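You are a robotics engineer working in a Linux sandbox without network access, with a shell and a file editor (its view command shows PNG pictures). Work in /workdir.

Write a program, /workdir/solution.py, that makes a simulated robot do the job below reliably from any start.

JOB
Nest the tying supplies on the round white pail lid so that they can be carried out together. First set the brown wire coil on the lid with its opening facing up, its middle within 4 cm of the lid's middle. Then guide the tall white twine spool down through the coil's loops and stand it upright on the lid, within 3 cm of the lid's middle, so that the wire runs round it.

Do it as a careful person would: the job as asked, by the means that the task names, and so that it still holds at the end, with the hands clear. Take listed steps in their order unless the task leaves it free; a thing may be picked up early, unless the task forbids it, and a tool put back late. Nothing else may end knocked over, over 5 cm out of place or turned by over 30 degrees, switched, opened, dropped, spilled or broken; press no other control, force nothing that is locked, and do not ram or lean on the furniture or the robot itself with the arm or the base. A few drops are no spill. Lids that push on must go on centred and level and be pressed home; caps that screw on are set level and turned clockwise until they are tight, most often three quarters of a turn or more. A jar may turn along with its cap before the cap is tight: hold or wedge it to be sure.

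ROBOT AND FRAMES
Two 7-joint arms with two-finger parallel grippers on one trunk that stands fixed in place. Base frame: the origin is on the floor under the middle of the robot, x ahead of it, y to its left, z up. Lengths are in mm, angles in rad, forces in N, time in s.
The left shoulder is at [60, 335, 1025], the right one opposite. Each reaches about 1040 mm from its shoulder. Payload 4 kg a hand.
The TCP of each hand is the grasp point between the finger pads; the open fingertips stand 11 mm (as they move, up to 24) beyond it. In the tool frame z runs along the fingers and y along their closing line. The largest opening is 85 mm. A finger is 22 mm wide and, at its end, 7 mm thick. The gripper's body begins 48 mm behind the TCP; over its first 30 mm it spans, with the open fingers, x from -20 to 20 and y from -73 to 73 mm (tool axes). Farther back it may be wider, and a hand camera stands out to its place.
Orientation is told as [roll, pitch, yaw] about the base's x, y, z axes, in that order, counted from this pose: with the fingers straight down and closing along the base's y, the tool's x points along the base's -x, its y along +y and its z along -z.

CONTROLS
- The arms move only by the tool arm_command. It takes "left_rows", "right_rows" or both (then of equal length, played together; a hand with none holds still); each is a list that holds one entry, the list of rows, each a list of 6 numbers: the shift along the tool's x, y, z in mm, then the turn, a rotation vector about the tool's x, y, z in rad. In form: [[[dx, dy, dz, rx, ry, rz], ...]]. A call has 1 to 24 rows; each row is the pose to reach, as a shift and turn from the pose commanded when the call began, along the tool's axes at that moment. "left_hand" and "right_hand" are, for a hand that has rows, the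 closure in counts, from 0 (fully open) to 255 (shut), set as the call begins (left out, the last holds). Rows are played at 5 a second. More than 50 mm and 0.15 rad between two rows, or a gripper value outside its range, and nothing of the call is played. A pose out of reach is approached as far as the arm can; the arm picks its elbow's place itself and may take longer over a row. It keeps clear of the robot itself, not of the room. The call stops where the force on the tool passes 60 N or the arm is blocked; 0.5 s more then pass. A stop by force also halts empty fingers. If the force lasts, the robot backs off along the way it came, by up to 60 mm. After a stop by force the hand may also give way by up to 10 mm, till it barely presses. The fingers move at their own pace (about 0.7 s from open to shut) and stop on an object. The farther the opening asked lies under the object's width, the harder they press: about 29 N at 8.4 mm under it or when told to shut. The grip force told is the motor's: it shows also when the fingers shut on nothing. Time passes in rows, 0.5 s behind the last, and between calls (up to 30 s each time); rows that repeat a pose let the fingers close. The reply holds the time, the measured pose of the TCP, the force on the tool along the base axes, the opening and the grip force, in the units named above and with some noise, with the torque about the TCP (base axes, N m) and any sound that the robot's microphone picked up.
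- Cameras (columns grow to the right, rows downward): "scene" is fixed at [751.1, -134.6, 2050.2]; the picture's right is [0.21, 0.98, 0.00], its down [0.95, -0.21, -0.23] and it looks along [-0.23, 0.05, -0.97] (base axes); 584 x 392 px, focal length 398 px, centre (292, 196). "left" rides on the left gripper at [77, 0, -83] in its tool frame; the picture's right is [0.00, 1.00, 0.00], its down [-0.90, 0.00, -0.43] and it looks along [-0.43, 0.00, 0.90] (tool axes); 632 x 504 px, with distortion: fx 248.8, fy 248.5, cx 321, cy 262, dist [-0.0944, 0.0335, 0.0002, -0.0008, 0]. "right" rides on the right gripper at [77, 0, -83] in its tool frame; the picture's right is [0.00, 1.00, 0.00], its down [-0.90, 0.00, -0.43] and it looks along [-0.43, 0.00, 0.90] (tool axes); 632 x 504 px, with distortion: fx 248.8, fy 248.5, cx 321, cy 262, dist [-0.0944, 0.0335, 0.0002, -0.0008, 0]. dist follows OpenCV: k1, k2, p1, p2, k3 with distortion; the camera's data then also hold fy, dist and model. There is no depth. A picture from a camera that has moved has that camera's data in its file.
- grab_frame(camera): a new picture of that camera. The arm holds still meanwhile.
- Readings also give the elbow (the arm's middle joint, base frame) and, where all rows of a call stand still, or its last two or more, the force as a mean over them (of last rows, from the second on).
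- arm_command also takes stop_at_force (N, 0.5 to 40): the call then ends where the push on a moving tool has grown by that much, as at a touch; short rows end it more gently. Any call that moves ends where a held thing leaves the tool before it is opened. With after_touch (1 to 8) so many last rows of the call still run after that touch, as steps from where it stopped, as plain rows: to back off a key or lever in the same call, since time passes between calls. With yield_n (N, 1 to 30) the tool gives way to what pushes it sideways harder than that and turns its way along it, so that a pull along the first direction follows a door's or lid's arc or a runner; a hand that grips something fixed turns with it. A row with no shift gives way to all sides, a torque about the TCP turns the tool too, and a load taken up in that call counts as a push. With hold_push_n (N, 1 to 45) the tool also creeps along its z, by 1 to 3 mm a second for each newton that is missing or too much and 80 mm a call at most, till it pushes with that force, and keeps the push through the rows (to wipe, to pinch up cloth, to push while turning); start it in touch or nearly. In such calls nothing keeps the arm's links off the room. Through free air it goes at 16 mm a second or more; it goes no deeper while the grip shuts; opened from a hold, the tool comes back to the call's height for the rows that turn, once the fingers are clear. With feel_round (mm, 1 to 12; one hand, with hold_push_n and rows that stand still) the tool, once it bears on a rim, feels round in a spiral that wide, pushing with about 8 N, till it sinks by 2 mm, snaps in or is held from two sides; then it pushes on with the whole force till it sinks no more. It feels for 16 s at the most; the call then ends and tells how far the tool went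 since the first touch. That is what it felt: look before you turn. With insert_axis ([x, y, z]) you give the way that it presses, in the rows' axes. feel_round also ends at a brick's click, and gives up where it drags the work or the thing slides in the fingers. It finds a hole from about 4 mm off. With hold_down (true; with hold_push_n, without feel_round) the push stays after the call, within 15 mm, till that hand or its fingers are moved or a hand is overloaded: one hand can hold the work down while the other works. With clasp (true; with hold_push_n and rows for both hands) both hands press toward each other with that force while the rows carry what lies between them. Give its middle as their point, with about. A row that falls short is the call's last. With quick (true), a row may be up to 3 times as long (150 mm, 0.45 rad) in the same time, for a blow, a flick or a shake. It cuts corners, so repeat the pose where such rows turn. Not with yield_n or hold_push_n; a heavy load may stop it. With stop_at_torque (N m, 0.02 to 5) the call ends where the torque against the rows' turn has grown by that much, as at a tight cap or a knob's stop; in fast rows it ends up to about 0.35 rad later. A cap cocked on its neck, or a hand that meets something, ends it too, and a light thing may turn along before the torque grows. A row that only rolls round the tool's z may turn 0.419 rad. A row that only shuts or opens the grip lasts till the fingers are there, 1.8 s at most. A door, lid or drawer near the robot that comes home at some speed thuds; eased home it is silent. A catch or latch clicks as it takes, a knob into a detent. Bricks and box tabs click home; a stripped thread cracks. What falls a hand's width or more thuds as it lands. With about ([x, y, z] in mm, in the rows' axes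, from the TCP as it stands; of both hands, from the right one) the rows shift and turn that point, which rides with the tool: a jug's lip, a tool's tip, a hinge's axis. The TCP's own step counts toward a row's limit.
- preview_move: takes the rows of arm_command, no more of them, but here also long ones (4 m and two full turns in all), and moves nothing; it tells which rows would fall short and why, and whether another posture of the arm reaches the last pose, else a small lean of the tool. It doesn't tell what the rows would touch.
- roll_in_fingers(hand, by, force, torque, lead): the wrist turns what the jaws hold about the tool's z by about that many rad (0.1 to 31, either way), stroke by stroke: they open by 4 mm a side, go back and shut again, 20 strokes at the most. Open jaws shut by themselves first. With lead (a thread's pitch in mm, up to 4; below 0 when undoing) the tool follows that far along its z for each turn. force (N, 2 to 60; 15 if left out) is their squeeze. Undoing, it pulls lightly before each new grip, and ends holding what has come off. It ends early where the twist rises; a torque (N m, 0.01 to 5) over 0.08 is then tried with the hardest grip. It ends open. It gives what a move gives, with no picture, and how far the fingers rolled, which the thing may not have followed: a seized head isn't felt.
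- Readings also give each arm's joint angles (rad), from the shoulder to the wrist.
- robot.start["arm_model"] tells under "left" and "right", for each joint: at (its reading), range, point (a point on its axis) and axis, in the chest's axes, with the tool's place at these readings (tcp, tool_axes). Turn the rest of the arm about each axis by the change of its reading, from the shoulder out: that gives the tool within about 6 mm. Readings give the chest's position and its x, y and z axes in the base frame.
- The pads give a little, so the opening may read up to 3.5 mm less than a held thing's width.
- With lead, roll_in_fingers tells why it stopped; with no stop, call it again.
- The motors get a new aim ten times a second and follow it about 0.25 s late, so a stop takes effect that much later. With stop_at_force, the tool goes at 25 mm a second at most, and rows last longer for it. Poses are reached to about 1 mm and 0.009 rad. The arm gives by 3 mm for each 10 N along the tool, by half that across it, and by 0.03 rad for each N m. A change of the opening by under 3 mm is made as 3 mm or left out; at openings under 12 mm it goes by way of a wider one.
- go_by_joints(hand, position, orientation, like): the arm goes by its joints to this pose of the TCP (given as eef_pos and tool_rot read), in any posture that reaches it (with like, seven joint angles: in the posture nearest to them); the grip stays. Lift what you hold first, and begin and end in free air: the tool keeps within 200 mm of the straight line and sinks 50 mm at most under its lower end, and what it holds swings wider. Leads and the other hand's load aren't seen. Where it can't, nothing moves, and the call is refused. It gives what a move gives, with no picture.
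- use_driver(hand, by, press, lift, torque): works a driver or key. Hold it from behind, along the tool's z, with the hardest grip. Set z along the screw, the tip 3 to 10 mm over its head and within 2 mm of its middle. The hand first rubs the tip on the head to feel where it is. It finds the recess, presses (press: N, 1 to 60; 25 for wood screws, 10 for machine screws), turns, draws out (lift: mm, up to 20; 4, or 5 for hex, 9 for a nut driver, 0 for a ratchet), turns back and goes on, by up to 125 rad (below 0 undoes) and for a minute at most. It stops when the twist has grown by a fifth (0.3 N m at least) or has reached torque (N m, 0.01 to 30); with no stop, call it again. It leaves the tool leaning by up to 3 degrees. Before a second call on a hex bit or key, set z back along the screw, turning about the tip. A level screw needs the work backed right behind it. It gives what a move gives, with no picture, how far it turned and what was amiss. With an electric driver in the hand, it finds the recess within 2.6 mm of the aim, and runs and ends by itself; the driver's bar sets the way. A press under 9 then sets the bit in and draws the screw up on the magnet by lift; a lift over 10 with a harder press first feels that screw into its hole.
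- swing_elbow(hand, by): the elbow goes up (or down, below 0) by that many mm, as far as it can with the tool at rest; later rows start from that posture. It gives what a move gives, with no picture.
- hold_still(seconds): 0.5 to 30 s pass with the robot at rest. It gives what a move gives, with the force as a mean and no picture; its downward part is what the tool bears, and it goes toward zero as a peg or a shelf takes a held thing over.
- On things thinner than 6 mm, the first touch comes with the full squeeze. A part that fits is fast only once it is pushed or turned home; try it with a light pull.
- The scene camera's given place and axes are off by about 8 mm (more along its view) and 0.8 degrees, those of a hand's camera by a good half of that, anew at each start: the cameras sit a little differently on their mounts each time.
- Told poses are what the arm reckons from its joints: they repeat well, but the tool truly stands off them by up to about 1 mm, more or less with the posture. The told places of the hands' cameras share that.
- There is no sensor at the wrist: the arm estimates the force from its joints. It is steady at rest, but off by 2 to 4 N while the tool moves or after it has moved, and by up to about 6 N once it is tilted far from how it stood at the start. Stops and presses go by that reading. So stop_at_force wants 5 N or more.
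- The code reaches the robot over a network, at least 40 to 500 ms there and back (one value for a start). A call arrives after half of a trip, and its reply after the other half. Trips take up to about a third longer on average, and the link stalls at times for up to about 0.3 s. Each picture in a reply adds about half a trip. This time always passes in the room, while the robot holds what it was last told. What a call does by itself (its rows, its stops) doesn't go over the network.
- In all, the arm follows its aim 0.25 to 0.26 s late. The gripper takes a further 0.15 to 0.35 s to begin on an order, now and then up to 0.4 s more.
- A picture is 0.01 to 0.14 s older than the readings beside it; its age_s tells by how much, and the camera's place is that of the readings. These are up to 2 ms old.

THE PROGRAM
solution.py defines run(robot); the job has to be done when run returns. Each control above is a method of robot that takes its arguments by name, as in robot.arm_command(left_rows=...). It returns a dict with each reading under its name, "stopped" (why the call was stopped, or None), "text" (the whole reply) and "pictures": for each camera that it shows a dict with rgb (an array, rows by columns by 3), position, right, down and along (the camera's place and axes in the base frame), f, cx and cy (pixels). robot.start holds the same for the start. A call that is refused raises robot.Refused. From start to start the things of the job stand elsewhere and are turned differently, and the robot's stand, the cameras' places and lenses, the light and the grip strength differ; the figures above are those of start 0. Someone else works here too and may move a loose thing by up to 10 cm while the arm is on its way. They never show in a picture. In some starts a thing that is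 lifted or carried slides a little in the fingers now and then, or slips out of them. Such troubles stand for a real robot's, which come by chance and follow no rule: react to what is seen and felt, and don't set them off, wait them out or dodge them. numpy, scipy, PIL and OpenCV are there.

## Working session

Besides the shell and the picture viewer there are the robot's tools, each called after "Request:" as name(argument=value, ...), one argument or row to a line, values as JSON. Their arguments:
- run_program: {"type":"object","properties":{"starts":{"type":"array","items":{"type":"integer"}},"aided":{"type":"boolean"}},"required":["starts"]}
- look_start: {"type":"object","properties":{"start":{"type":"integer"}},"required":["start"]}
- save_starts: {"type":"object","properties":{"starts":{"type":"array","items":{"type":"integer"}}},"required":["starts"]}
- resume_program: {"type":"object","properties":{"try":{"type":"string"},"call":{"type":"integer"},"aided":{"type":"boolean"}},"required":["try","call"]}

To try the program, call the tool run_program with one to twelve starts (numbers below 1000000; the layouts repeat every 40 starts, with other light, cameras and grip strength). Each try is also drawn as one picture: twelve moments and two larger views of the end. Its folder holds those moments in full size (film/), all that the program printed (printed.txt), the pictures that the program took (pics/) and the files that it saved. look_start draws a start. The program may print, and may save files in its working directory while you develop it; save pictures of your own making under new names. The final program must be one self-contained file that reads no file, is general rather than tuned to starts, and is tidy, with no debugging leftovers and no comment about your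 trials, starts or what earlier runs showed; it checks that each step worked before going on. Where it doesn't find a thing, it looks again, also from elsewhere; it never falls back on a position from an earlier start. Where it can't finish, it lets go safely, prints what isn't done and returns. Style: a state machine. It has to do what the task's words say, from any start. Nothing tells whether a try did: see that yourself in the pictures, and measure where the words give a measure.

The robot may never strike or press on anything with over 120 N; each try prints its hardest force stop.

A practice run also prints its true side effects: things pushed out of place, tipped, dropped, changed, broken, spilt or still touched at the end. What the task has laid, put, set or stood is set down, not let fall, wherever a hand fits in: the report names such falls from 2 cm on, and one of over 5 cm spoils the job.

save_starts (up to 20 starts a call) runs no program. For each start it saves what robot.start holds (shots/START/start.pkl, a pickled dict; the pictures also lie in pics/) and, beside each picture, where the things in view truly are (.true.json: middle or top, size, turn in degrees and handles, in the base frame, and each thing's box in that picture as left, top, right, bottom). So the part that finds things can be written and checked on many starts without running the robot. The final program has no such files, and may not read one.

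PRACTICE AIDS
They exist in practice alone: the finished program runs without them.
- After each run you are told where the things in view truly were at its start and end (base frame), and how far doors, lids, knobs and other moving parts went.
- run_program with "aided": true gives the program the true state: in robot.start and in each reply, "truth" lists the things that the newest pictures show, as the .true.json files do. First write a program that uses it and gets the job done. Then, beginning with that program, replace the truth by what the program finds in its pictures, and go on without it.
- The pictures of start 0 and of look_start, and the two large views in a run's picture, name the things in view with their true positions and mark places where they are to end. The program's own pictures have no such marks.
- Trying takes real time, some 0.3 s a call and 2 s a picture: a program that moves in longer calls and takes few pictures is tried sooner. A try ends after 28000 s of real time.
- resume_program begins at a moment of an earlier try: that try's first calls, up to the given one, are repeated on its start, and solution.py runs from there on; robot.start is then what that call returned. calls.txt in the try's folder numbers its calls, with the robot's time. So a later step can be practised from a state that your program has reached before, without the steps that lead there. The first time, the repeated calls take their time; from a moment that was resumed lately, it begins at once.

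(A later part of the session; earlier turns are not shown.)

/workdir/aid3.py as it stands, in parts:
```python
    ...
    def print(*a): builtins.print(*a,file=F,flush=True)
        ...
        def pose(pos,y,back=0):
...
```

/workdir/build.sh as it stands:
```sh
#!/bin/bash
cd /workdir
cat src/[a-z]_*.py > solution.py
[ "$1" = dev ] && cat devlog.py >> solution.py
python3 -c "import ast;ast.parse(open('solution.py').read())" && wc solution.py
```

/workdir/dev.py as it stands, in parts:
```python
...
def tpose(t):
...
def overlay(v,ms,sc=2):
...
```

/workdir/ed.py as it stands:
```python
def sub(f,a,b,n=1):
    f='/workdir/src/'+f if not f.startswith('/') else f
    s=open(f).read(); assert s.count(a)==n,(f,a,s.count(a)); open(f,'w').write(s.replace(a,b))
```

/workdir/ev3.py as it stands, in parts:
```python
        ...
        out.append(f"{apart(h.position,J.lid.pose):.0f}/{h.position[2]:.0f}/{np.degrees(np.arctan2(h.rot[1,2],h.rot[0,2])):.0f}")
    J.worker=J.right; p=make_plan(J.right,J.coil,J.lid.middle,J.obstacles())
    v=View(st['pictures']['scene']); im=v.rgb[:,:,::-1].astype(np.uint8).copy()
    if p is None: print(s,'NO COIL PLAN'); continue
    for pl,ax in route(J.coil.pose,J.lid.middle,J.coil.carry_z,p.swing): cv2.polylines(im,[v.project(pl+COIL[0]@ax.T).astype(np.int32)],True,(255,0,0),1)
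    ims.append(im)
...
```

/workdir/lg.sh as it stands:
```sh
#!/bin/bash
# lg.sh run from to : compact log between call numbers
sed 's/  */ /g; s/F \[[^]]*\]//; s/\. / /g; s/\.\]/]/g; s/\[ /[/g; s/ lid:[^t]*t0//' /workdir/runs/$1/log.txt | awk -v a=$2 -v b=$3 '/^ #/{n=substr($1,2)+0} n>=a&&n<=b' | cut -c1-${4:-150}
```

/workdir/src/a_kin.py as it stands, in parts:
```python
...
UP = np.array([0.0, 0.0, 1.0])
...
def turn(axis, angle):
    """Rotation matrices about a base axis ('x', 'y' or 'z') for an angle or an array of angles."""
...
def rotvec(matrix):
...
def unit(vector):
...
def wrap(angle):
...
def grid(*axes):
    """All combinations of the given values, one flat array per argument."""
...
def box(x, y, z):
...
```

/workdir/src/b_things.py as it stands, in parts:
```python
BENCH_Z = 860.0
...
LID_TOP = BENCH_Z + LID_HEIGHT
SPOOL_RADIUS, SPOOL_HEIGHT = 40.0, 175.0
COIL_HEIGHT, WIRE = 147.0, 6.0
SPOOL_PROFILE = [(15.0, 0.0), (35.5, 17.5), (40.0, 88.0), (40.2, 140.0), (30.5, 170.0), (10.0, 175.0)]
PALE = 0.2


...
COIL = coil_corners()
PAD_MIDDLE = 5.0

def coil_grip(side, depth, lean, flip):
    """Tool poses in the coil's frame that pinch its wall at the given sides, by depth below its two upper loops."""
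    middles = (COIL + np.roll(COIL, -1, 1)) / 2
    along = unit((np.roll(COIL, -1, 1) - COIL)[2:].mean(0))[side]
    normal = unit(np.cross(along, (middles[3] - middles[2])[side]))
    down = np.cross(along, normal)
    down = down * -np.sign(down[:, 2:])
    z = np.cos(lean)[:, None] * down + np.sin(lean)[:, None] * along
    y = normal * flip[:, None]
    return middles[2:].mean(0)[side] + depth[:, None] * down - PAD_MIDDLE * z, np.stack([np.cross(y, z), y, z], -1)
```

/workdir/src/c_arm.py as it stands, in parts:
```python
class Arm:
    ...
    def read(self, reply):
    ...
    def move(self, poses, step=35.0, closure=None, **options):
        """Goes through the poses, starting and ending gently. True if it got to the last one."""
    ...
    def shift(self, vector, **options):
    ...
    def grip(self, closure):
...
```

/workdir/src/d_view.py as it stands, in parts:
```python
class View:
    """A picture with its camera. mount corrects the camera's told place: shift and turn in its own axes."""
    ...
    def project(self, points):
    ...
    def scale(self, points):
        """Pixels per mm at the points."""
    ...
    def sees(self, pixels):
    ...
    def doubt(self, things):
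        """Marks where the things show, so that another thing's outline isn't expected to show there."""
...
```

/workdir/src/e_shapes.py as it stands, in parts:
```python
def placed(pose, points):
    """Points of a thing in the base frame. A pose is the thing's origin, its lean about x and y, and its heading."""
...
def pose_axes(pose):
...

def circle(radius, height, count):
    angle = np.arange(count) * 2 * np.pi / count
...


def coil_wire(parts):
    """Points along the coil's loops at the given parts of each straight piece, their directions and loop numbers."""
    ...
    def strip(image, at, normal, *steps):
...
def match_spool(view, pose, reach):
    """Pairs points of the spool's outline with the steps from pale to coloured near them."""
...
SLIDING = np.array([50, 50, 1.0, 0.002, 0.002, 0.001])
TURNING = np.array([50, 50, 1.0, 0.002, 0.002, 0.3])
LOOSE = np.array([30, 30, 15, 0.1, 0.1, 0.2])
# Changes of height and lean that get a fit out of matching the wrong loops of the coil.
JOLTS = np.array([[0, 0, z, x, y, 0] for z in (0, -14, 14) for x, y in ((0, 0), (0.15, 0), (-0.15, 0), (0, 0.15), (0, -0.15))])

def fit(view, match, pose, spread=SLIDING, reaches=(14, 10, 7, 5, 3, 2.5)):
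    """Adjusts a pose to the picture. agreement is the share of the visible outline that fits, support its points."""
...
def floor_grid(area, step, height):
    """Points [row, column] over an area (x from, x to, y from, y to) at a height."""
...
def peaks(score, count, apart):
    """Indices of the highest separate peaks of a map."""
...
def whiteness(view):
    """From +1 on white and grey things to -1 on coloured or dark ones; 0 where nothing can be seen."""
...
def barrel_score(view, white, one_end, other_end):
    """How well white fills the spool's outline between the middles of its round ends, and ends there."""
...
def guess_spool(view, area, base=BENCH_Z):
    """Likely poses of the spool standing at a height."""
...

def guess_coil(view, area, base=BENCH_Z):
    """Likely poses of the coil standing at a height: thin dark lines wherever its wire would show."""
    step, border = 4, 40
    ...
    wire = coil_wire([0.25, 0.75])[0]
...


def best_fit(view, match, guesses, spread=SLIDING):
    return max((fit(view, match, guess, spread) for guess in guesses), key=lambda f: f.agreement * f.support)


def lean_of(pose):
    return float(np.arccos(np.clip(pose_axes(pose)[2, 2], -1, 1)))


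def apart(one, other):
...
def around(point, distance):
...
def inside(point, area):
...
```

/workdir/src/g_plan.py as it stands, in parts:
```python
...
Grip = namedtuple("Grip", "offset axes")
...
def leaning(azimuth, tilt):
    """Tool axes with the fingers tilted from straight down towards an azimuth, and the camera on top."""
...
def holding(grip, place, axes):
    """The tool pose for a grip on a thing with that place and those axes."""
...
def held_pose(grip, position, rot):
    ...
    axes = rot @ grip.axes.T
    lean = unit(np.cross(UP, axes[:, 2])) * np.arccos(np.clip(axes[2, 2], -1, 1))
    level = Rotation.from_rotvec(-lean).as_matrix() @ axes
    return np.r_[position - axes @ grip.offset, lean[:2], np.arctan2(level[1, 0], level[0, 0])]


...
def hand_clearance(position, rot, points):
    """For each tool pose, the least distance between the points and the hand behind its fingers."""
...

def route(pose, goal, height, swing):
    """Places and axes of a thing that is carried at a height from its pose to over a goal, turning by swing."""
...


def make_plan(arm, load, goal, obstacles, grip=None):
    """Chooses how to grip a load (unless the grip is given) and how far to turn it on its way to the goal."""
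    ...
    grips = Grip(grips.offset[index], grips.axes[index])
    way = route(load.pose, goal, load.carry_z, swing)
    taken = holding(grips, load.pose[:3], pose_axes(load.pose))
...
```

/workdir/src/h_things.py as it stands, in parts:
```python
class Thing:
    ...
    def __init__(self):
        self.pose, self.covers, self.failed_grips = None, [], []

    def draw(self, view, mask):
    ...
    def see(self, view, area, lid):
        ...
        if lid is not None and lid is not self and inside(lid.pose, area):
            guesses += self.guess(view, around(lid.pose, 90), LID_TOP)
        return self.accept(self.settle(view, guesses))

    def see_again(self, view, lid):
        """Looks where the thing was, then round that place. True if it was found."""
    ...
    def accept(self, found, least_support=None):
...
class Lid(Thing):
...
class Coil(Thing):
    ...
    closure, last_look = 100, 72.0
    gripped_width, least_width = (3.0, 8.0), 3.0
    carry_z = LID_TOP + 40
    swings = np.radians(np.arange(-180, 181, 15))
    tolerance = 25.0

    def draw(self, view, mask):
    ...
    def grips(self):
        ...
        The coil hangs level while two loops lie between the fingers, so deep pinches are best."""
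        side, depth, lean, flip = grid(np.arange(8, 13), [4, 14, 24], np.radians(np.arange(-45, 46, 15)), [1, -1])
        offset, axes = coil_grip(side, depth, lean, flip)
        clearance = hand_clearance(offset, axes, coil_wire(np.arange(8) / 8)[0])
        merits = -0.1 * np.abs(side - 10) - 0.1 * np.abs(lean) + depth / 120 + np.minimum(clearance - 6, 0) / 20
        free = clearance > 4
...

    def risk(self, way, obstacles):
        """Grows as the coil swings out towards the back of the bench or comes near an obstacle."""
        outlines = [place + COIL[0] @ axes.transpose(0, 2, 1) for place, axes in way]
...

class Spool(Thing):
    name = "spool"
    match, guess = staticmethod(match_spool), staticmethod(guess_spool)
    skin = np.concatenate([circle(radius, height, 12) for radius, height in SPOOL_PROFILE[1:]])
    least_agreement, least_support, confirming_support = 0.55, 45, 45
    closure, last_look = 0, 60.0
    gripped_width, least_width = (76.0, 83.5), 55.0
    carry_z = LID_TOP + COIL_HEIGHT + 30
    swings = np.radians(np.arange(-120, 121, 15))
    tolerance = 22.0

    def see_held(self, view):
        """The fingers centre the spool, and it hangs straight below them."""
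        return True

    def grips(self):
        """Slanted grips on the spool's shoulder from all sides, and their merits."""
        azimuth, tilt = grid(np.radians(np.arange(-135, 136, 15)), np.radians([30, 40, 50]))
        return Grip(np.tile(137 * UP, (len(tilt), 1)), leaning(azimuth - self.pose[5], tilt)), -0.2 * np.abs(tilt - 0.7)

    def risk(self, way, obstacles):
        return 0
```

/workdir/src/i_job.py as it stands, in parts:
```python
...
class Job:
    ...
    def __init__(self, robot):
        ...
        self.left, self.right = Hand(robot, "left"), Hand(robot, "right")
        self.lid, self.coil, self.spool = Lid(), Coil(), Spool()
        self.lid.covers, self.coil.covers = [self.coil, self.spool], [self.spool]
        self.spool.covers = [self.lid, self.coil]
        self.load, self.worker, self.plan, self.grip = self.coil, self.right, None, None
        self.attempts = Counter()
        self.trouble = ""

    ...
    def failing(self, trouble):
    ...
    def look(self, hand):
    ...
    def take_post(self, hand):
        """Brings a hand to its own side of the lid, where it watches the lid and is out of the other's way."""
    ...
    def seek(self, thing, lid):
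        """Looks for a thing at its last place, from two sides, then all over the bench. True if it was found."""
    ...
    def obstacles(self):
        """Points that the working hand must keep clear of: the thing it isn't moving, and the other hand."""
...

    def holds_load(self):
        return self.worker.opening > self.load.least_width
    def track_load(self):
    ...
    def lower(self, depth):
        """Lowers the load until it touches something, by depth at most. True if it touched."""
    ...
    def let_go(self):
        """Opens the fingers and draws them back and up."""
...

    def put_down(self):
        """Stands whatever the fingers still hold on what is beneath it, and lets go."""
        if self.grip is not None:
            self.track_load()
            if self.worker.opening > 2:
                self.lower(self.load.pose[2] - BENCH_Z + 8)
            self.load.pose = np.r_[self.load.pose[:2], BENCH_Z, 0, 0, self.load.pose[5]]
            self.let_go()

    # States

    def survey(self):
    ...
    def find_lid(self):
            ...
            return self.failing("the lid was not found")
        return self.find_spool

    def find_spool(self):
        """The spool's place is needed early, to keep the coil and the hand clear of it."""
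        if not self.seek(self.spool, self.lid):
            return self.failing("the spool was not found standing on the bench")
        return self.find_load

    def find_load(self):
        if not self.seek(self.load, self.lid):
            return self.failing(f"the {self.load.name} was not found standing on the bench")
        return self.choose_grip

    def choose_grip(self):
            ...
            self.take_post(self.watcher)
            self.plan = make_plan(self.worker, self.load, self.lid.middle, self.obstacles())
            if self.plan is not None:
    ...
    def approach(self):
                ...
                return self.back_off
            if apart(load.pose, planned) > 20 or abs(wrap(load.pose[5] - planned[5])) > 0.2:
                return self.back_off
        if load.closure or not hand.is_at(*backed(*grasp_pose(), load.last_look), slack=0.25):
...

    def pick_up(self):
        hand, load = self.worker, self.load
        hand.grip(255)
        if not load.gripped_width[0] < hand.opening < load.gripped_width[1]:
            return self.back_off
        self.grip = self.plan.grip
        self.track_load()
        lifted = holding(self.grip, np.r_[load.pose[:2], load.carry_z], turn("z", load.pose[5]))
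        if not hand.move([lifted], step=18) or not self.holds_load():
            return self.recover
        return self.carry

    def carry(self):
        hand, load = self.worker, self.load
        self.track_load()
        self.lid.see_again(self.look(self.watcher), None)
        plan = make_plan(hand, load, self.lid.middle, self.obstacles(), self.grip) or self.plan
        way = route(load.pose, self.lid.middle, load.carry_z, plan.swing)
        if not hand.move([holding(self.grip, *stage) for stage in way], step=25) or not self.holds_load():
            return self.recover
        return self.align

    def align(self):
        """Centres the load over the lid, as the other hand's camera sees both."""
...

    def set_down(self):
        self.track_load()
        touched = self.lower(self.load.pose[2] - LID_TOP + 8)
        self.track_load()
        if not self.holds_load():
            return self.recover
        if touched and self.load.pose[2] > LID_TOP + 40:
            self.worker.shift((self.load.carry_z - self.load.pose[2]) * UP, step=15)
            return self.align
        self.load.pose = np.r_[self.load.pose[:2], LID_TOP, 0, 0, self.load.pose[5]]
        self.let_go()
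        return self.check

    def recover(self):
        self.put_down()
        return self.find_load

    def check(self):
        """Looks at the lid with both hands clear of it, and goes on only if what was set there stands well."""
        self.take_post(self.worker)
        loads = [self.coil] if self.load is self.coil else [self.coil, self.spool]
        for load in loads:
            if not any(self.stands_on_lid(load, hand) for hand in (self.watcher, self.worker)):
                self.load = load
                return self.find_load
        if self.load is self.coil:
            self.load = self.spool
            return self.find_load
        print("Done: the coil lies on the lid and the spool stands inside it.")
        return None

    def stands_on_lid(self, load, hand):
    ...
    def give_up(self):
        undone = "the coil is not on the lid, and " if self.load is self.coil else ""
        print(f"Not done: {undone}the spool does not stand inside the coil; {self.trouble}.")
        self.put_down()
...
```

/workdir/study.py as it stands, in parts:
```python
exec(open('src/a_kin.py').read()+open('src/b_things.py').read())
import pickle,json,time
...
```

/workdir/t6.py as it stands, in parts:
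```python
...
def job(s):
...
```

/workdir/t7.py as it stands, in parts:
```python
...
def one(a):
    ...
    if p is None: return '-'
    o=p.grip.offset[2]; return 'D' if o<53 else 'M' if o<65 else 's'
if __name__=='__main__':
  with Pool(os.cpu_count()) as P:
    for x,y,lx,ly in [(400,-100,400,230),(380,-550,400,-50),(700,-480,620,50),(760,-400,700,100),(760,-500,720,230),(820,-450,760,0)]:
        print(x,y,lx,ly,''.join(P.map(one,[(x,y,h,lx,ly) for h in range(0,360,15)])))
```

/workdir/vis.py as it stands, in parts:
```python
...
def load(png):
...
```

```bash
cd /workdir && python3 - <<'E'
from ed import sub
s=open('src/b_things.py').read()
a=s.index('def coil_grip')
s=s[:a]+'''def coil_grip(place, depth, lean, flip):
    """Tool poses in the coil's frame that pinch its wall.

    place counts corners round the coil, and depth goes down the wall from between the two upper loops."""
    before, after = (COIL[2:, np.floor(place + step).astype(int) % 14] for step in (-0.25, 1))
    before = np.where(place[:, None] % 1 == 0, before, COIL[2:, np.floor(place).astype(int) % 14])
    points = np.where(place[:, None] % 1 == 0, 0.85 * COIL[2:, place.astype(int) % 14] + 0.075 * (before + after), (before + after) / 2)
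    along = unit((after - before).mean(0))
    normal = unit(np.cross(along, points[1] - points[0]))
    down = np.cross(along, normal)
    down = down * -np.sign(down[:, 2:])
    z = np.cos(lean)[:, None] * down + np.sin(lean)[:, None] * along
    y = normal * flip[:, None]
    return points.mean(0) + depth[:, None] * down - PAD_MIDDLE * z, np.stack([np.cross(y, z), y, z], -1)
'''
s=s.replace('''    before, after = (COIL[2:, np.floor(place + step).astype(int) % 14] for step in (-0.25, 1))
    before = np.where(place[:, None] % 1 == 0, before, COIL[2:, np.floor(place).astype(int) % 14])
    points = np.where(place[:, None] % 1 == 0, 0.85 * COIL[2:, place.astype(int) % 14] + 0.075 * (before + after), (before + after) / 2)
    along = unit((after - before).mean(0))
''','''    def upper_loops(at):
        corner, part = np.floor(at).astype(int), at[:, None] % 1
        return (1 - part) * COIL[2:, corner % 14] + part * COIL[2:, (corner + 1) % 14]

    before, after = upper_loops(place - 0.15), upper_loops(place + 0.15)
    points, along = (before + after) / 2, unit((after - before).mean(0))
''')
s=s.replace("SPOOL_PROFILE = [(15.0, 0.0), (35.5, 17.5), (40.0, 88.0), (40.2, 140.0), (30.5, 170.0), (10.0, 175.0)]","SPOOL_PROFILE = [(19.5, 0.0), (35.7, 20.0), (40.0, 93.5), (39.7, 139.7), (29.6, 169.3), (4.0, 175.0)]")
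open('src/b_things.py','w').write(s)
sub('h_things.py','''        side, depth, lean, flip = grid(np.arange(8, 13), [4, 14, 24], np.radians(np.arange(-45, 46, 15)), [1, -1])
        offset, axes = coil_grip(side, depth, lean, flip)
''','''        place, depth, lean, flip = grid([7, 14], [18], np.radians(np.arange(-45, 46, 15)), [1, -1])
        offset, axes = coil_grip(place, depth, lean, flip)
''')
sub('h_things.py','-0.1 * np.abs(side - 10)','-0.1 * np.abs(place - 10.5)')
sub('h_things.py','gripped_width, least_width = (3.0, 8.0), 3.0','gripped_width, least_width = (3.0, 14.0), 3.0')
E
python3 - <<'E'
exec(open('/workdir/dev.py').read())
place, depth, lean, flip = grid([7, 14], [8,18], np.radians(np.arange(-45, 46, 15)), [1])
o,a=coil_grip(place, depth, lean, flip); c=hand_clearance(o,a,coil_wire(np.arange(8)/8)[0])
for i in range(len(o)): print(place[i],depth[i],round(np.degrees(lean[i])),o[i],a[i][:,2],c[i].round())
E
./build.sh dev
```

```text
7 8 -45 [-130.06   -1.92   87.73] [-0.16  0.89 -0.42] 0.0
7 8 -30 [-129.88   -1.2    88.8 ] [-0.19  0.75 -0.63] 8.0
7 8 -15 [-129.77   -0.21   89.66] [-0.22  0.55 -0.81] 20.0
7 8 0 [-129.73    0.95   90.24] [-0.22  0.32 -0.92] 26.0
7 8 15 [-129.77    2.23   90.5 ] [-0.22  0.06 -0.97] 17.0
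7 8 30 [-129.88    3.53   90.44] [-0.19 -0.2  -0.96] 5.0
7 8 45 [-130.06    4.76   90.04] [-0.16 -0.44 -0.88] 0.0
7 18 -45 [-132.3     1.26   78.52] [-0.16  0.89 -0.42] 0.0
7 18 -30 [-132.12    1.99   79.59] [-0.19  0.75 -0.63] 0.0
7 18 -15 [-132.01    2.97   80.45] [-0.22  0.55 -0.81] 10.0
7 18 0 [-131.97    4.14   81.03] [-0.22  0.32 -0.92] 16.0
7 18 15 [-132.01    5.41   81.29] [-0.22  0.06 -0.97] 7.0
7 18 30 [-132.12    6.71   81.23] [-0.19 -0.2  -0.96] 0.0
7 18 45 [-132.3     7.94   80.83] [-0.16 -0.44 -0.88] 0.0
14 8 -45 [130.06   4.76  90.04] [ 0.16 -0.44 -0.88] 0.0
14 8 -30 [129.88   3.53  90.44] [ 0.19 -0.2  -0.96] 5.0
14 8 -15 [129.77   2.23  90.5 ] [ 0.22  0.06 -0.97] 17.0
14 8 0 [129.73   0.95  90.24] [ 0.22  0.32 -0.92] 26.0
14 8 15 [129.77  -0.21  89.66] [ 0.22  0.55 -0.81] 20.0
14 8 30 [129.88  -1.2   88.8 ] [ 0.19  0.75 -0.63] 8.0
14 8 45 [130.06  -1.92  87.73] [ 0.16  0.89 -0.42] 0.0
14 18 -45 [132.3    7.94  80.83] [ 0.16 -0.44 -0.88] 0.0
14 18 -30 [132.12   6.71  81.23] [ 0.19 -0.2  -0.96] 0.0
14 18 -15 [132.01   5.41  81.29] [ 0.22  0.06 -0.97] 7.0
14 18 0 [131.97   4.14  81.03] [ 0.22  0.32 -0.92] 16.0
14 18 15 [132.01   2.97  80.45] [ 0.22  0.55 -0.81] 10.0
14 18 30 [132.12   1.99  79.59] [ 0.19  0.75 -0.63] 0.0
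14 18 45 [132.3    1.26  78.52] [ 0.16  0.89 -0.42] 0.0
 1220  6738 56955 solution.py
```

Request:
run_program(
  starts=[0,15],
  aided=true,
)

```text
start 0: the program ran to its end; ended at 34 s after 9 calls; force stops 0; side effects: none; picture: runs/014_start0/film.png
truly, at the start (base frame, mm): wire coil middle [759.0, -362.0, 933.0], turned 66.0 degrees; pail lid middle [649.0, 17.0, 872.0], turned -75.0 degrees; twine spool middle [545.0, 413.0, 947.0], turned -122.0 degrees
truly, at the end (base frame, mm): wire coil middle [759.0, -362.0, 933.0], turned 66.0 degrees; pail lid middle [649.0, 17.0, 872.0], turned -75.0 degrees; twine spool middle [545.0, 413.0, 947.0], turned -122.0 degrees; glass stirring rod middle [789.0, 322.0, 864.0], turned -173.0 degrees; tag roll middle [820.0, 478.0, 885.0], turned -175.0 degrees; fuel beaker middle [878.0, 162.0, 908.0], turned -85.0 degrees
Not done: the coil is not on the lid, and the spool does not stand inside the coil; neither hand can bring the coil to the lid.

start 15: the program ran to its end; ended at 131 s after 51 calls; force stops 0; side effects: none; picture: runs/014_start15/film.png
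truly, at the start (base frame, mm): wire coil middle [535.0, -413.0, 933.0], turned -65.0 degrees; pail lid middle [450.0, 235.0, 872.0], turned 12.0 degrees; twine spool middle [474.0, 466.0, 947.0], turned -67.0 degrees; glass stirring rod middle [595.0, 346.0, 864.0], turned -175.0 degrees; fuel beaker middle [678.0, 183.0, 908.0], turned -87.0 degrees; lye beaker middle [679.0, -17.0, 895.0], turned -87.0 degrees; tag roll middle [631.0, 501.0, 885.0], turned -177.0 degrees
truly, at the end (base frame, mm): wire coil middle [453.0, 238.0, 956.0], turned -82.0 degrees; pail lid middle [449.0, 235.0, 872.0], turned 12.0 degrees; twine spool middle [451.0, 230.0, 971.0], turned -22.0 degrees; tag roll middle [631.0, 501.0, 885.0], turned -177.0 degrees; acidity meter switch middle [622.0, 679.0, 886.0], slid to -0.0 (shut 0.0, open 12.0); glass stirring rod middle [595.0, 346.0, 864.0], turned -175.0 degrees; lye beaker middle [679.0, -17.0, 895.0], turned -87.0 degrees; acidity meter middle [618.0, 749.0, 871.0], turned -177.0 degrees
truly, parts that move: acidity meter switch slides from 0 (shut) to 12 (open) mm: -0 at the start, -0 to -0 on the way, -0 at the end; tube spinner switch turns from 0 (shut) to 70 (open) degrees: 0 at the start, 0 to 0 on the way, 0 at the end; stirrer hotplate stir switch turns from 0 (shut) to 70 (open) degrees: 0 at the start, 0 to 0 on the way, 0 at the end; stirrer hotplate heat dial turns from 0 (shut) to 140 (open) degrees: 0 at the start, 0 to 0 on the way, 0 at the end; flow cup cock turns from 0 (shut) to 90 (open) degrees: -0 at the start, -0 to -0 on the way, -0 at the end; bench scale tare key slides from 0 (shut) to 5 (open) mm: -0 at the start, -0 to -0 on the way, -0 at the end; label printer print key slides from 0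 (shut) to 5 (open) mm: -0 at the start, -0 to -0 on the way, -0 at the end
Done: the coil lies on the lid and the spool stands inside it.
```

```bash
cd /workdir && ./lg.sh 014_start15 8 26 140; python3 slide.py 014
```

```text
 #8 go_by right t34 [504.1 -503 1150.3] w 85.3  
 #9 arm_c right t36 [547.5 -523.5 1050.5] w 85.3  
 #10 look right coil:[535 -413 933] y-65 t0 spool:[474 466 947] y-67 t0
 see coil (534,-415,861 l0 h-65) a1.00 s64 
 #11 arm_c right t38 [566.4 -527.1 1008.6] w 85.3  
 #12 look right coil:[535 -413 933] y-65 t0 spool:[474 466 947] y-67 t0
 see coil (534,-415,861 l0 h-65) a1.00 s31 
 #13 arm_c right t40 [566.4 -527.6 1009.1] w 52.1  
 #14 arm_c right t44 [594.2 -531.7 941.5] w 52.1  
PICK_UP coil right
 #15 arm_c right t46 [594.9 -532.5 941.8] w 10.5  
 #16 arm_c right t48 [594.3 -533.7 1005.1] w 10.5  
CARRY coil right
 #17 look left coil:[539 -416 997] y-66 t1 spool:[474 466 947] y-67 t0
 see lid (450,237,861 l0 h0) a0.98 s88 
 plan (array([132 , 4.1, 81 ]), array([0.2, 0.3, -0.9]), -15, array([-0.4, 0.4, -0 , 1.6, -0.1, 0.8, 0.9]))
 #18 arm_c right t54 [493.5 24.5 1007.7] w 9.7  
 #19 arm_c right t56 [477.4 106.9 1004.9] w 9.7  
ALIGN coil right
 #20 look left coil:[452 235 999] y-80 t5 spool:[474 466 947] y-67 t0
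 see lid (450,237,862 l0 h0) a1.00 s78 
 see coil (459,236,928 l5 h-80) a0.94 s122 
 #21 arm_c right t57 [474.9 110 1003.3] w 9.7  
 #22 look left coil:[450 238 997] y-80 t5 spool:[474 466 947] y-67 t0
 see lid (450,237,862 l0 h0) a0.97 s75 
 see coil (456,239,926 l5 h-80) a0.93 s122 
SET_DOWN coil right
 #23 arm_c right t59 [475.6 109.5 988.8] w 9.7  
 #24 arm_c right t61 [474.7 109.8 968.8] w 9.7  stopped in row 7 (right hand): the force on the tool changed by as much as 
 #25 arm_c right t62 [475.8 109.3 966.6] w 9.7  stopped in row 4 (right hand): the force on the tool changed by as much as 
 #26 arm_c right t64 [475.3 109.8 967 ] w 52.1  
start0
start15 s-54/t0/79.9 s-54/t0/79.9
```

```bash
cd /workdir && python3 - <<'E'
from ed import sub
sub('h_things.py','''grid([7, 14], [18], np.radians(np.arange(-45, 46, 15)), [1, -1])''','''grid([7, 8.5, 9.5, 10.5, 11.5, 12.5, 14], [4, 14, 24],
                                        np.radians(np.arange(-45, 46, 7.5)), [1, -1])''')
E
sed -i "s/o=p.grip.offset\[2\]; return/o=p.grip.offset[2]; return 'E' if abs(p.grip.offset[0])>125 else/; s/\[(400,-100,400,230),(380,-550,400,-50),(700,-480,620,50),/[(759,-362,649,17),/" t7.py; time OMP_NUM_THREADS=1 python3 t7.py
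```

```text
759 -362 649 17 DDDMMsEsMDDDDDDDDMMMMMDD
760 -400 700 100 MMMMMsssMMMMMMMMMMMEEMMM
760 -500 720 230 ssss---ssssssssssssEEsss
820 -450 760 0 MMss----sMMMMMMMMMEEEsMM
real	3m12.230s
user	5m29.021s
sys	0m34.131s
```

```bash
cd /workdir && cp -r src src_v1 && python3 - <<'E'
from ed import sub
# shapes
sub('e_shapes.py','''LOOSE = np.array([30, 30, 15, 0.1, 0.1, 0.2])
''','''LOOSE = np.array([30, 30, 15, 0.1, 0.1, 0.2])
TUMBLING = np.array([30, 30, 4, 0.2, 0.2, 0.001])
''')
sub('e_shapes.py','''def guess_coil(''','''def spool_pose(middle, axis):
    return np.r_[middle - SPOOL_HEIGHT / 2 * axis, lean_towards(axis)[:2], 0]


def guess_fallen_spool(view, area, base=BENCH_Z):
    """Likely poses of the spool lying or leaning at a height."""
    places, white, guesses = floor_grid(area, 9, base), whiteness(view), []
    for lean, count, round_to in ((np.pi / 2, 12, np.pi), (0.6, 12, 2 * np.pi)):
        axes = turn("z", np.arange(count) * round_to / count) @ turn("y", lean) @ UP
        middles = places + (SPOOL_HEIGHT / 2 * np.cos(lean) + SPOOL_RADIUS * np.sin(lean) ** 2) * UP
        score = np.array([barrel_score(view, white, middles - 50 * axis, middles + 50 * axis) for axis in axes])
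        guesses += [spool_pose(middles[row, column], axes[i]) for i, row, column in peaks(score, 2, 5)]
    return guesses


def guess_coil(''')
sub('e_shapes.py','''def circle(''','''def lean_towards(axis):
    """The rotation vector that tips the vertical over onto an axis."""
    return unit(np.cross(UP, axis)) * np.arccos(np.clip(axis[2], -1, 1))


def circle(''')
sub('e_shapes.py','''def best_fit(view, match, guesses, spread=SLIDING):
    return max((fit(view, match, guess, spread) for guess in guesses), key=lambda f: f.agreement * f.support)
''','''def quality(found):
    return found.agreement * found.support


def best_fit(view, match, guesses, spread=SLIDING):
    return max((fit(view, match, guess, spread) for guess in guesses), key=quality)
''')
sub('e_shapes.py','''    return float(np.arccos(np.clip(pose_axes(pose)[2, 2], -1, 1)))''','''    return float(np.hypot(pose[3], pose[4]))''')
# plan
sub('g_plan.py','''    lean = unit(np.cross(UP, axes[:, 2])) * np.arccos(np.clip(axes[2, 2], -1, 1))
''','''    lean = lean_towards(axes[:, 2])
''')
s=open('src/g_plan.py').read(); a=s.index('def route('); b=s.index('def make_plan'); open('src/g_plan.py','w').write(s[:a]+s[b:])
sub('g_plan.py','way = route(load.pose, goal, load.carry_z, swing)','way = load.route(goal, swing)')
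# things
sub('h_things.py','''    def risk(self, way, obstacles):
        """Grows''','''    def route(self, goal, swing):
        """Places and axes on the way from just above where it lies to over a goal, turning by swing."""
        start, heading = self.pose[:2], self.pose[5]
        return [(np.r_[start + part * (goal[:2] - start), self.carry_z], turn("z", heading + part * swing))
                for part in np.linspace(0, 1, 7)]

    def risk(self, way, obstacles):
        """Grows''')
s=open('src/h_things.py').read(); a=s.index('class Spool')
s=s[:a]+'''class Spool(Thing):
    name = "spool"
    match = staticmethod(match_spool)
    skin = np.concatenate([circle(radius, height, 12) for radius, height in SPOOL_PROFILE])
    least_agreement, least_support, confirming_support = 0.55, 45, 45
    closure, last_look = 0, 60.0
    gripped_width, least_width = (77.5, 83.5), 77.0
    carry_z = LID_TOP + COIL_HEIGHT + 30
    swings = np.radians(np.arange(-180, 181, 15))
    tolerance = 22.0

    def __init__(self, coil):
        super().__init__()
        self.coil = coil

    @property
    def middle(self):
        return placed(self.pose, SPOOL_HEIGHT / 2 * UP)

    @staticmethod
    def guess(view, area, base=BENCH_Z):
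        return guess_spool(view, area, base) + guess_fallen_spool(view, area, base)

    def glimpse(self, view, area):
        self.pose = best_fit(view, match_spool, guess_spool(view, area)).pose

    def settle(self, view, guesses):
        """The best fit: standing, or else fallen over with its top at either end."""
        standing = [fit(view, match_spool, guess) for guess in guesses if lean_of(guess) < 0.1]
        fallen = [guess for guess in guesses if lean_of(guess) >= 0.1]
        fallen += [spool_pose(placed(guess, SPOOL_HEIGHT / 2 * UP), -pose_axes(guess)[:, 2])
                   for guess in fallen if lean_of(guess) > 1.2]
        fits = standing + [fit(view, match_spool, guess, TUMBLING) for guess in fallen]
        return max(fits, key=lambda found: quality(found) * (1 if lean_of(found.pose) < 0.02 else 0.85))

    def see_held(self, view):
        """The fingers centre the spool, and it stays as they took it."""
        return True

    def grips(self):
        """Slanted grips on the spool's shoulder, and their merits: from all sides, or from above if it has fallen."""
        azimuth, tilt = grid(np.radians(np.arange(-180, 180, 15)), np.radians([30, 40, 50, 60, 70]))
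        axes = leaning(azimuth - self.pose[5], tilt)
        tools = pose_axes(self.pose) @ axes
        free = (np.abs(tools[:, 2, 1]) < 0.35) & (tools[:, 2, 0] > -0.7) & (tools[:, 2, 2] < -0.55)
        merits = -0.2 * np.abs(tilt - 0.7) - 0.3 * np.abs(tools[:, 2, 1]) + 0.5 * np.minimum(tools[:, 2, 0], 0)
        return Grip(np.tile(137 * UP, (free.sum(), 1)), axes[free]), merits[free]

    def route(self, goal, swing):
        """Legs that bring it upright, low over the bench to the coil, up beside that and over its rim."""
        start, lean = self.middle[:2], lean_of(self.pose)
        low = max(BENCH_Z + 28, self.pose[2] - SPOOL_RADIUS * np.sin(lean))
        near = start + (goal[:2] - start) * np.clip((apart(start, self.coil.pose) - 225) / (apart(start, goal) + 1), 0, 1)
        righting = [(np.r_[start + left * (self.pose[:2] - start), low + SPOOL_RADIUS * np.sin(left * lean)], left)
                    for left in np.linspace(1, 0, 4)]
        places = [np.r_[(start + near) / 2, low], np.r_[near, low], np.r_[near, self.carry_z],
                  np.r_[(near + goal[:2]) / 2, self.carry_z], np.r_[goal[:2], self.carry_z]]
        parts = [0, 0.25, 0.5, 0.75, 0.9, 1, 1, 1, 1] if lean > 0.3 else [0, 0, 0, 0, 0.25, 0.5, 0.7, 0.85, 1]
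        return [(place, turn("z", part * swing) @ pose_axes(self.pose * [0, 0, 0, left, left, 1]))
                for (place, left), part in zip(righting + [(place, 0) for place in places], parts)]

    def risk(self, way, obstacles):
        return 0
'''
open('src/h_things.py','w').write(s)
sub('h_things.py','''        self.pose, self.covers, self.failed_grips = None, [], []
''','''        self.pose, self.covers, self.failed_grips, self.is_set_down = None, [], [], False

    @property
    def middle(self):
        return self.pose[:3]
''')
E
cat > ev5.py <<'E'
# refit spool with the current code on stored pictures: area search round the true place
exec(open('ev4.py').read().split("def mk")[0])
import re,time
def mk(r):
    v=View(r['pic'],r['mount']); v.usable=r['usable'].astype(np.float32)
    L,C=Lid(),Coil(); S=Spool(C); L.covers=[C,S]; C.covers=[S]; S.covers=[L,C]
    for t in (L,C,S): t.pose=tpose(r['truth'][t.name]) if t.name in r['truth'] else r['poses'][t.name]
    return v,L,C,S
if __name__=='__main__':
  for d in sys.argv[1:]:
    d,_,ns=d.partition(':')
    for r in pickle.load(open(f'runs/{d}/tr.pkl','rb')):
        t=r['truth'].get('spool')
        if not t or ns and str(r['n']) not in ns.split(','): continue
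        v,L,C,S=mk(r); c=np.array(t['centre'])
        if c[2]>980 or not v.sees(v.project(c[None]))[0] or np.linalg.norm(c-v.position)>620: continue
        t0=time.time(); v.doubt(S.covers); area=around(c+[40,-30,0],180)
        g=S.guess(v,area)+(S.guess(v,around(L.pose,90),LID_TOP) if inside(L.pose,area) else [])
        f=S.settle(v,g); ok=S.accept(f); S.pose=f.pose; e=S.middle-c
        if ns or not ok or np.linalg.norm(e)>6 or abs(np.degrees(lean_of(f.pose))-t['tilt'])>3:
            print(d,r['n'],r['cam'],'true tilt',t['tilt'],'err',e.round(1),'axis',pose_axes(f.pose)[:,2],f"a{f.agreement:.2f} s{f.support}",ok,round(time.time()-t0,1))
E
python3 ev5.py 013_start24:46,48,50,52,54,56,58,60,62,64 013_start19 013_start22 013_start3 013_start25 013_start26 013_start27 013_start28 013_start29 013_start44 013_start53
```

```text
013_start24 46 left true tilt 90 err [-1.7 -1.2  4.7] axis [ 0.28  0.96 -0.  ] a0.99 s89 True 0.3
013_start24 48 left true tilt 90 err [-1.2  1.2  5.5] axis [ 0.28  0.96 -0.  ] a1.00 s90 True 0.3
013_start24 50 left true tilt 90 err [-1.8 -1.2  4.9] axis [0.28 0.96 0.  ] a0.93 s84 True 0.3
013_start24 52 right true tilt 90 err [-1.5 -2.   3.1] axis [ 0.28  0.96 -0.  ] a1.00 s85 True 0.3
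013_start24 54 left true tilt 90 err [-1.2 -0.5  5.6] axis [ 0.28  0.96 -0.01] a1.00 s73 True 0.3
013_start24 56 left true tilt 90 err [-1.7 -0.3  5.4] axis [ 0.29  0.96 -0.01] a1.00 s90 True 0.3
013_start24 58 right true tilt 90 err [-1.2 -0.8  2.2] axis [0.29 0.96 0.01] a1.00 s90 True 0.4
013_start24 60 left true tilt 90 err [-1.6 -1.1  5.6] axis [0.29 0.96 0.03] a0.91 s78 True 0.4
013_start19 36 left true tilt 0 err [-5.1 -9.  -0.3] axis [0.05 0.19 0.98] a0.97 s87 True 0.3
013_start19 48 right true tilt 0 err [1.8 5.8 0.9] axis [-0. -0.  1.] a0.88 s52 True 0.6
013_start26 61 right true tilt 0 err [-0.5 -3.1  9.4] axis [-0.07 -0.14  0.99] a1.00 s72 True 0.6
013_start29 47 right true tilt 0 err [-56.2 -47.8 -50.7] axis [ 0.13 -0.92  0.36] a0.96 s43 False 0.6
013_start29 48 right true tilt 0 err [ 20.6  44.2 -22. ] axis [-0.  0.  1.] a0.77 s43 False 0.6
```

```bash
cd /workdir && cat > t8.py <<'E'
exec(open('ev5.py').read().split("if __name__")[0])
ims=[]
for d,n in (('013_start19',36),('013_start29',47),('013_start29',48),('013_start26',61)):
    r=[r for r in pickle.load(open(f'runs/{d}/tr.pkl','rb')) if r['n']==n][0]
    v,L,C,S=mk(r); v.doubt(S.covers); f=fit(v,match_spool,S.pose); print(f.pose-S.pose,f[1:],r['mount'])
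    p,fo,no,g,s=match_spool(v,f.pose,3); px=v.project(placed(f.pose,p))
    im=overlay(v,[(px,g&(abs(((px-fo)*no).sum(1))<np.maximum(1,1.5*v.scale(placed(f.pose,p)))))])
    c=(px.mean(0)*2).astype(int); h=int(np.ptp(px,axis=0).max()*1.4)
    ims.append(cv2.resize(cv2.getRectSubPix(im,(2*h,2*h),tuple(map(float,c))),(500,500)))
cv2.imwrite('a.png',np.vstack([np.hstack(ims[:2]),np.hstack(ims[2:])]))
E
python3 t8.py
```

```text
[-2.77  0.19 -1.8  -0.    0.    0.  ] (np.float64(0.8666666666666667), np.int64(78)) [ 1.25  2.58 17.48 -0.   -0.   -0.  ]
[-1.31  2.62  2.55 -0.   -0.   -0.  ] (np.float64(0.9545454545454546), np.int64(63)) [ 1.6   0.22 -2.7  -0.01  0.    0.  ]
[-1.48  2.65  2.5  -0.   -0.   -0.  ] (np.float64(0.9523809523809523), np.int64(60)) [ 1.6   0.22 -2.7  -0.01  0.    0.  ]
[ 1.88  2.91  1.5  -0.   -0.   -0.  ] (np.float64(0.9830508474576272), np.int64(58)) [ 6.84 -3.64  4.93  0.01 -0.01 -0.  ]
```

View /workdir/a.png

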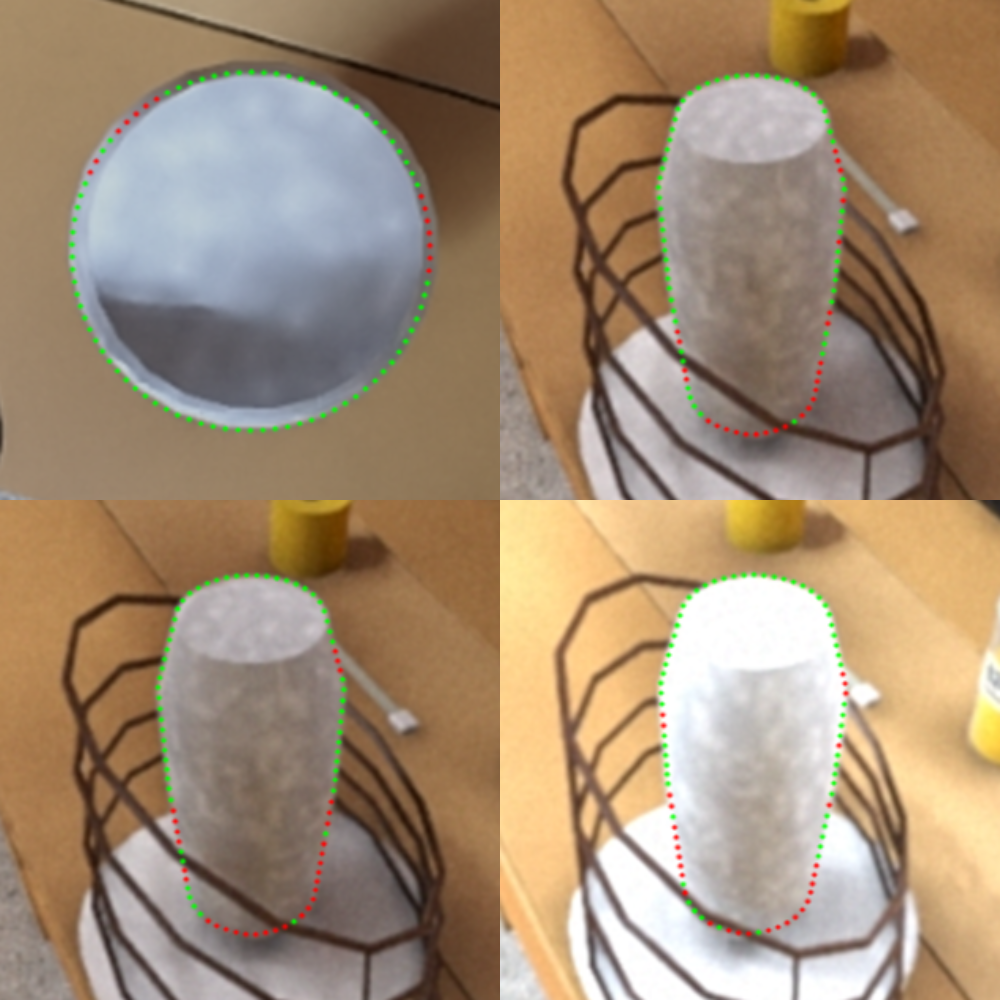

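```bash
cd /workdir && python3 - <<'E'
from ed import sub
sub('h_things.py','''        standing = [fit(view, match_spool, guess) for guess in guesses if lean_of(guess) < 0.1]
        fallen = [guess for guess in guesses if lean_of(guess) >= 0.1]
''','''        fits = [fit(view, match_spool, guess * [1, 1, 1, 0, 0, 1]) for guess in guesses if lean_of(guess) < FALLEN]
        fallen = [guess for guess in guesses if lean_of(guess) >= FALLEN]
''')
sub('h_things.py','''        fits = standing + [fit(view, match_spool, guess, TUMBLING) for guess in fallen]
        return max(fits, key=lambda found: quality(found) * (1 if lean_of(found.pose) < 0.02 else 0.85))
''','''        for guess in fallen:
            found = fit(view, match_spool, guess, TUMBLING)
            fits.append(found._replace(agreement=0.85 * found.agreement * (lean_of(found.pose) >= FALLEN)))
        return max(fits, key=quality)
''')
sub('h_things.py','if lean > 0.3 else','if lean >= FALLEN else')
sub('b_things.py','PALE = 0.2\n','FALLEN = 0.3\nPALE = 0.2\n')
sub('h_things.py','''            guesses += self.guess(view, around(lid.pose, 90), LID_TOP)
        return self.accept(self.settle(view, guesses))
''','''            guesses += self.guess_on(view, lid)
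        return self.accept(self.settle(view, guesses))

    def guess_on(self, view, lid):
        return self.guess(view, around(lid.pose, 90), LID_TOP)
''')
sub('h_things.py','''    def glimpse(self, view, area):
        self.pose = best_fit(view, match_spool, guess_spool(view, area)).pose
''','''    def guess_on(self, view, lid):
        """White on white gives no hint, so places all round the lid's middle are tried."""
        standing = [np.r_[lid.middle + offset, 0, 0, 0] for offset in box([-24, 0, 24], [-24, 0, 24], [0])]
        leaning_out = [np.r_[lid.middle + 8 * UP, lean[:2], 0] for lean in circle(0.55, 0, 14)]
        return super().guess_on(view, lid) + standing + leaning_out

    def glimpse(self, view, area):
        self.pose = best_fit(view, match_spool, guess_spool(view, area)).pose
''')
s=open('src/i_job.py').read()
def rep(name,new):
    global s
    a=s.index(f'    def {name}('); b=s.find('\n    def ',a+5); c=s.find('\n    # ',a+5); d=s.find('\n    @',a+5); e=s.find('\n\ndef ',a)
    b=min(x for x in (b,c,d,e) if x>0)
    s=s[:a]+new.strip('\n')+'\n'+s[b:]
s=s.replace('''        self.lid, self.coil, self.spool = Lid(), Coil(), Spool()
''','''        self.lid, self.coil = Lid(), Coil()
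        self.spool = Spool(self.coil)
''').replace('''        self.attempts = Counter()
''','''        self.spool_home, self.clearing_lid = None, False
        self.attempts = Counter()
''')
rep('holds_load','''
    @property
    def goal(self):
        """Where the load's foot is to go: the lid's middle, unless the spool is being taken out of the coil's way."""
        return self.spool_home if self.clearing_lid else self.lid.middle

    def holds_load(self):
        return self.worker.opening > self.load.least_width

    def bring_load(self, stages, step):
        """Moves the load through places and axes. True if it got there and is still held."""
        return self.worker.move([holding(self.grip, *stage) for stage in stages], step=step) and self.holds_load()
''')
rep('put_down','''
    def put_down(self):
        """Stands whatever the fingers still hold on what is beneath it, and lets go."""
        if self.grip is not None:
            self.worker.grip(255)
            self.track_load()
            if self.worker.opening > 2:
                self.lower(self.load.pose[2] - BENCH_Z + 8)
            self.load.pose = np.r_[self.load.pose[:2], BENCH_Z, 0, 0, self.load.pose[5]]
            self.let_go()
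''')
rep('find_spool','''
    def find_spool(self):
        """The spool's place is needed before the coil is moved, to keep the coil and the hand clear of it."""
        if not self.seek(self.spool, self.lid):
            return self.failing("the spool was not found")
        self.clearing_lid = apart(self.spool.middle, self.lid.pose) < 150 and self.spool_home is not None
        if self.spool_home is None:
            self.spool_home = np.r_[self.spool.middle[:2], BENCH_Z]
        self.load = self.spool if self.clearing_lid else self.coil
        return self.find_load
''')
s=s.replace('f"the {self.load.name} was not found standing on the bench"','f"the {self.load.name} was not found"')
s=s.replace("self.plan = make_plan(self.worker, self.load, self.lid.middle, self.obstacles())","self.plan = make_plan(self.worker, self.load, self.goal, self.obstacles())")
s=s.replace('''            if apart(load.pose, planned) > 20 or abs(wrap(load.pose[5] - planned[5])) > 0.2:
''','''            if apart(load.pose, planned) > 20 or np.linalg.norm(rotvec(pose_axes(planned).T @ pose_axes(load.pose))) > 0.25:
''')
rep('pick_up','''
    def pick_up(self):
        hand, load = self.worker, self.load
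        hand.grip(255)
        if not load.gripped_width[0] < hand.opening < load.gripped_width[1]:
            return self.back_off
        self.grip, load.is_set_down = self.plan.grip, False
        self.track_load()
        return self.carry if self.bring_load(load.route(self.goal, 0)[:1], step=15) else self.recover
''')
rep('carry','''
    def carry(self):
        hand, load = self.worker, self.load
        self.track_load()
        self.lid.see_again(self.look(self.watcher), None)
        plan = make_plan(hand, load, self.goal, self.obstacles(), self.grip) or self.plan
        way = load.route(self.goal, plan.swing)
        if not all(self.bring_load(way[leg], step=22) for leg in load.legs):
            return self.recover
        return self.set_down if self.clearing_lid else self.align
''')
rep('set_down','''
    def set_down(self):
        load = self.load
        self.track_load()
        touched = self.lower(load.pose[2] - self.goal[2] + 8)
        self.track_load()
        if not self.holds_load():
            return self.recover
        if touched and load.pose[2] > self.goal[2] + 40:
            self.worker.shift((load.carry_z - load.pose[2]) * UP, step=15)
            return self.recover if self.clearing_lid else self.align
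        load.pose, load.is_set_down = np.r_[load.pose[:2], self.goal[2], 0, 0, load.pose[5]], True
        self.let_go()
        return self.check
''')
rep('recover','''
    def recover(self):
        self.put_down()
        return self.check
''')
rep('check','''
    def check(self):
        """Looks at the lid with both hands clear of it, and chooses the next step by what stands there."""
        self.take_post(self.worker)
        self.clearing_lid = False
        if not self.stands_on_lid(self.coil):
            self.load, self.coil.is_set_down = self.coil, False
            return self.find_spool
        if not self.stands_on_lid(self.spool):
            self.load, self.spool.is_set_down = self.spool, False
            return self.find_load
        print("Done: the coil lies on the lid and the spool stands inside it.")
        return None
''')
rep('stands_on_lid','''
    def stands_on_lid(self, load):
        """True if the load was set down, and either hand sees it stand straight near the lid's middle."""
        for hand in (self.watcher, self.worker) if load.is_set_down else ():
            view = self.look(hand)
            if (self.lid.see_again(view, None) and load.see_again(view, self.lid) and lean_of(load.pose) < 0.05
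                    and apart(load.pose, self.lid.pose) < load.tolerance and abs(load.pose[2] - LID_TOP) < 8):
                return True
        return False
''')
s=s.replace('''if self.load is self.coil else ""
        print''','''if not self.coil.is_set_down else ""
        print''').replace('undone = "the coil is not on the lid, and " if not self.coil.is_set_down else ""','undone = "" if self.coil.is_set_down else "the coil is not on the lid, and "')
open('src/i_job.py','w').write(s)
sub('h_things.py','''    tolerance = 25.0
''','''    legs = [slice(0, 7)]
    tolerance = 25.0
''')
sub('h_things.py','''    tolerance = 22.0
''','''    legs = [slice(0, 6), slice(6, 7), slice(7, 9)]
    tolerance = 22.0
''')
E
./build.sh dev; sed -i 's/J.lid.middle,J.obstacles()/J.goal,J.obstacles()/g' ev3.py; sed -i 's/route(J.coil.pose,J.lid.middle,J.coil.carry_z,p.swing)/J.coil.route(J.lid.middle,p.swing)/' ev3.py
cat > t9.py <<'E'
# clearance of the low spool path from other things + plans for a lying spool
exec(open('t6.py').read().split("if __name__")[0])
for s in range(30):
    J,T=job(s); J.coil.pose=np.r_[J.lid.middle,0,0,1.5]
    way=np.array([p for p,_ in J.spool.route(J.lid.middle,0)]); pts=np.linspace(way[0],way[5],20)[:,:2]
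    best=[]
    for n,t in T.items():
        if n in('wire coil','pail lid','twine spool') or 'centre' not in t or 'size' not in t: continue
        if t['centre'][2]+t['size'][2]/2<880: continue
        loc=(pts-t['centre'][:2])@turn('z',np.radians(t.get('yaw',0)))[:2,:2]
        best.append((np.linalg.norm(np.maximum(abs(loc)-np.array(t['size'][:2])/2,0),axis=1).min()-40,n))
    print(s,round(min(best)[0]),min(best)[1],end='; ')
print()
import time
for s in (24,3,18):
    J,T=job(s); J.coil.pose=np.r_[J.lid.middle,0,0,1.5]; J.load=J.spool; J.worker=J.left; m=np.r_[J.spool.pose[:2],900]; out=[]
    t0=time.time()
    for az in range(0,360,30):
        J.spool.pose=spool_pose(m,turn('z',np.radians(az))@[1,0,0]); p=make_plan(J.left,J.spool,J.goal,J.obstacles())
        out.append(f"{az}:-" if p is None else f"{az}:t{np.degrees(np.arccos(-p.grip.axes[2,2])):.0f}s{np.degrees(p.swing):.0f}")
    print(s,*out,round(time.time()-t0))
E
OMP_NUM_THREADS=1 python3 t9.py
```

```text
 1320  7398 62140 solution.pyTraceback (most recent call last):
  File "/workdir/t9.py", line 12, in <module>
    print(s,round(min(best)[0]),min(best)[1],end='; ')
                  ~~~^^^^^^
ValueError: min() iterable argument is empty
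```

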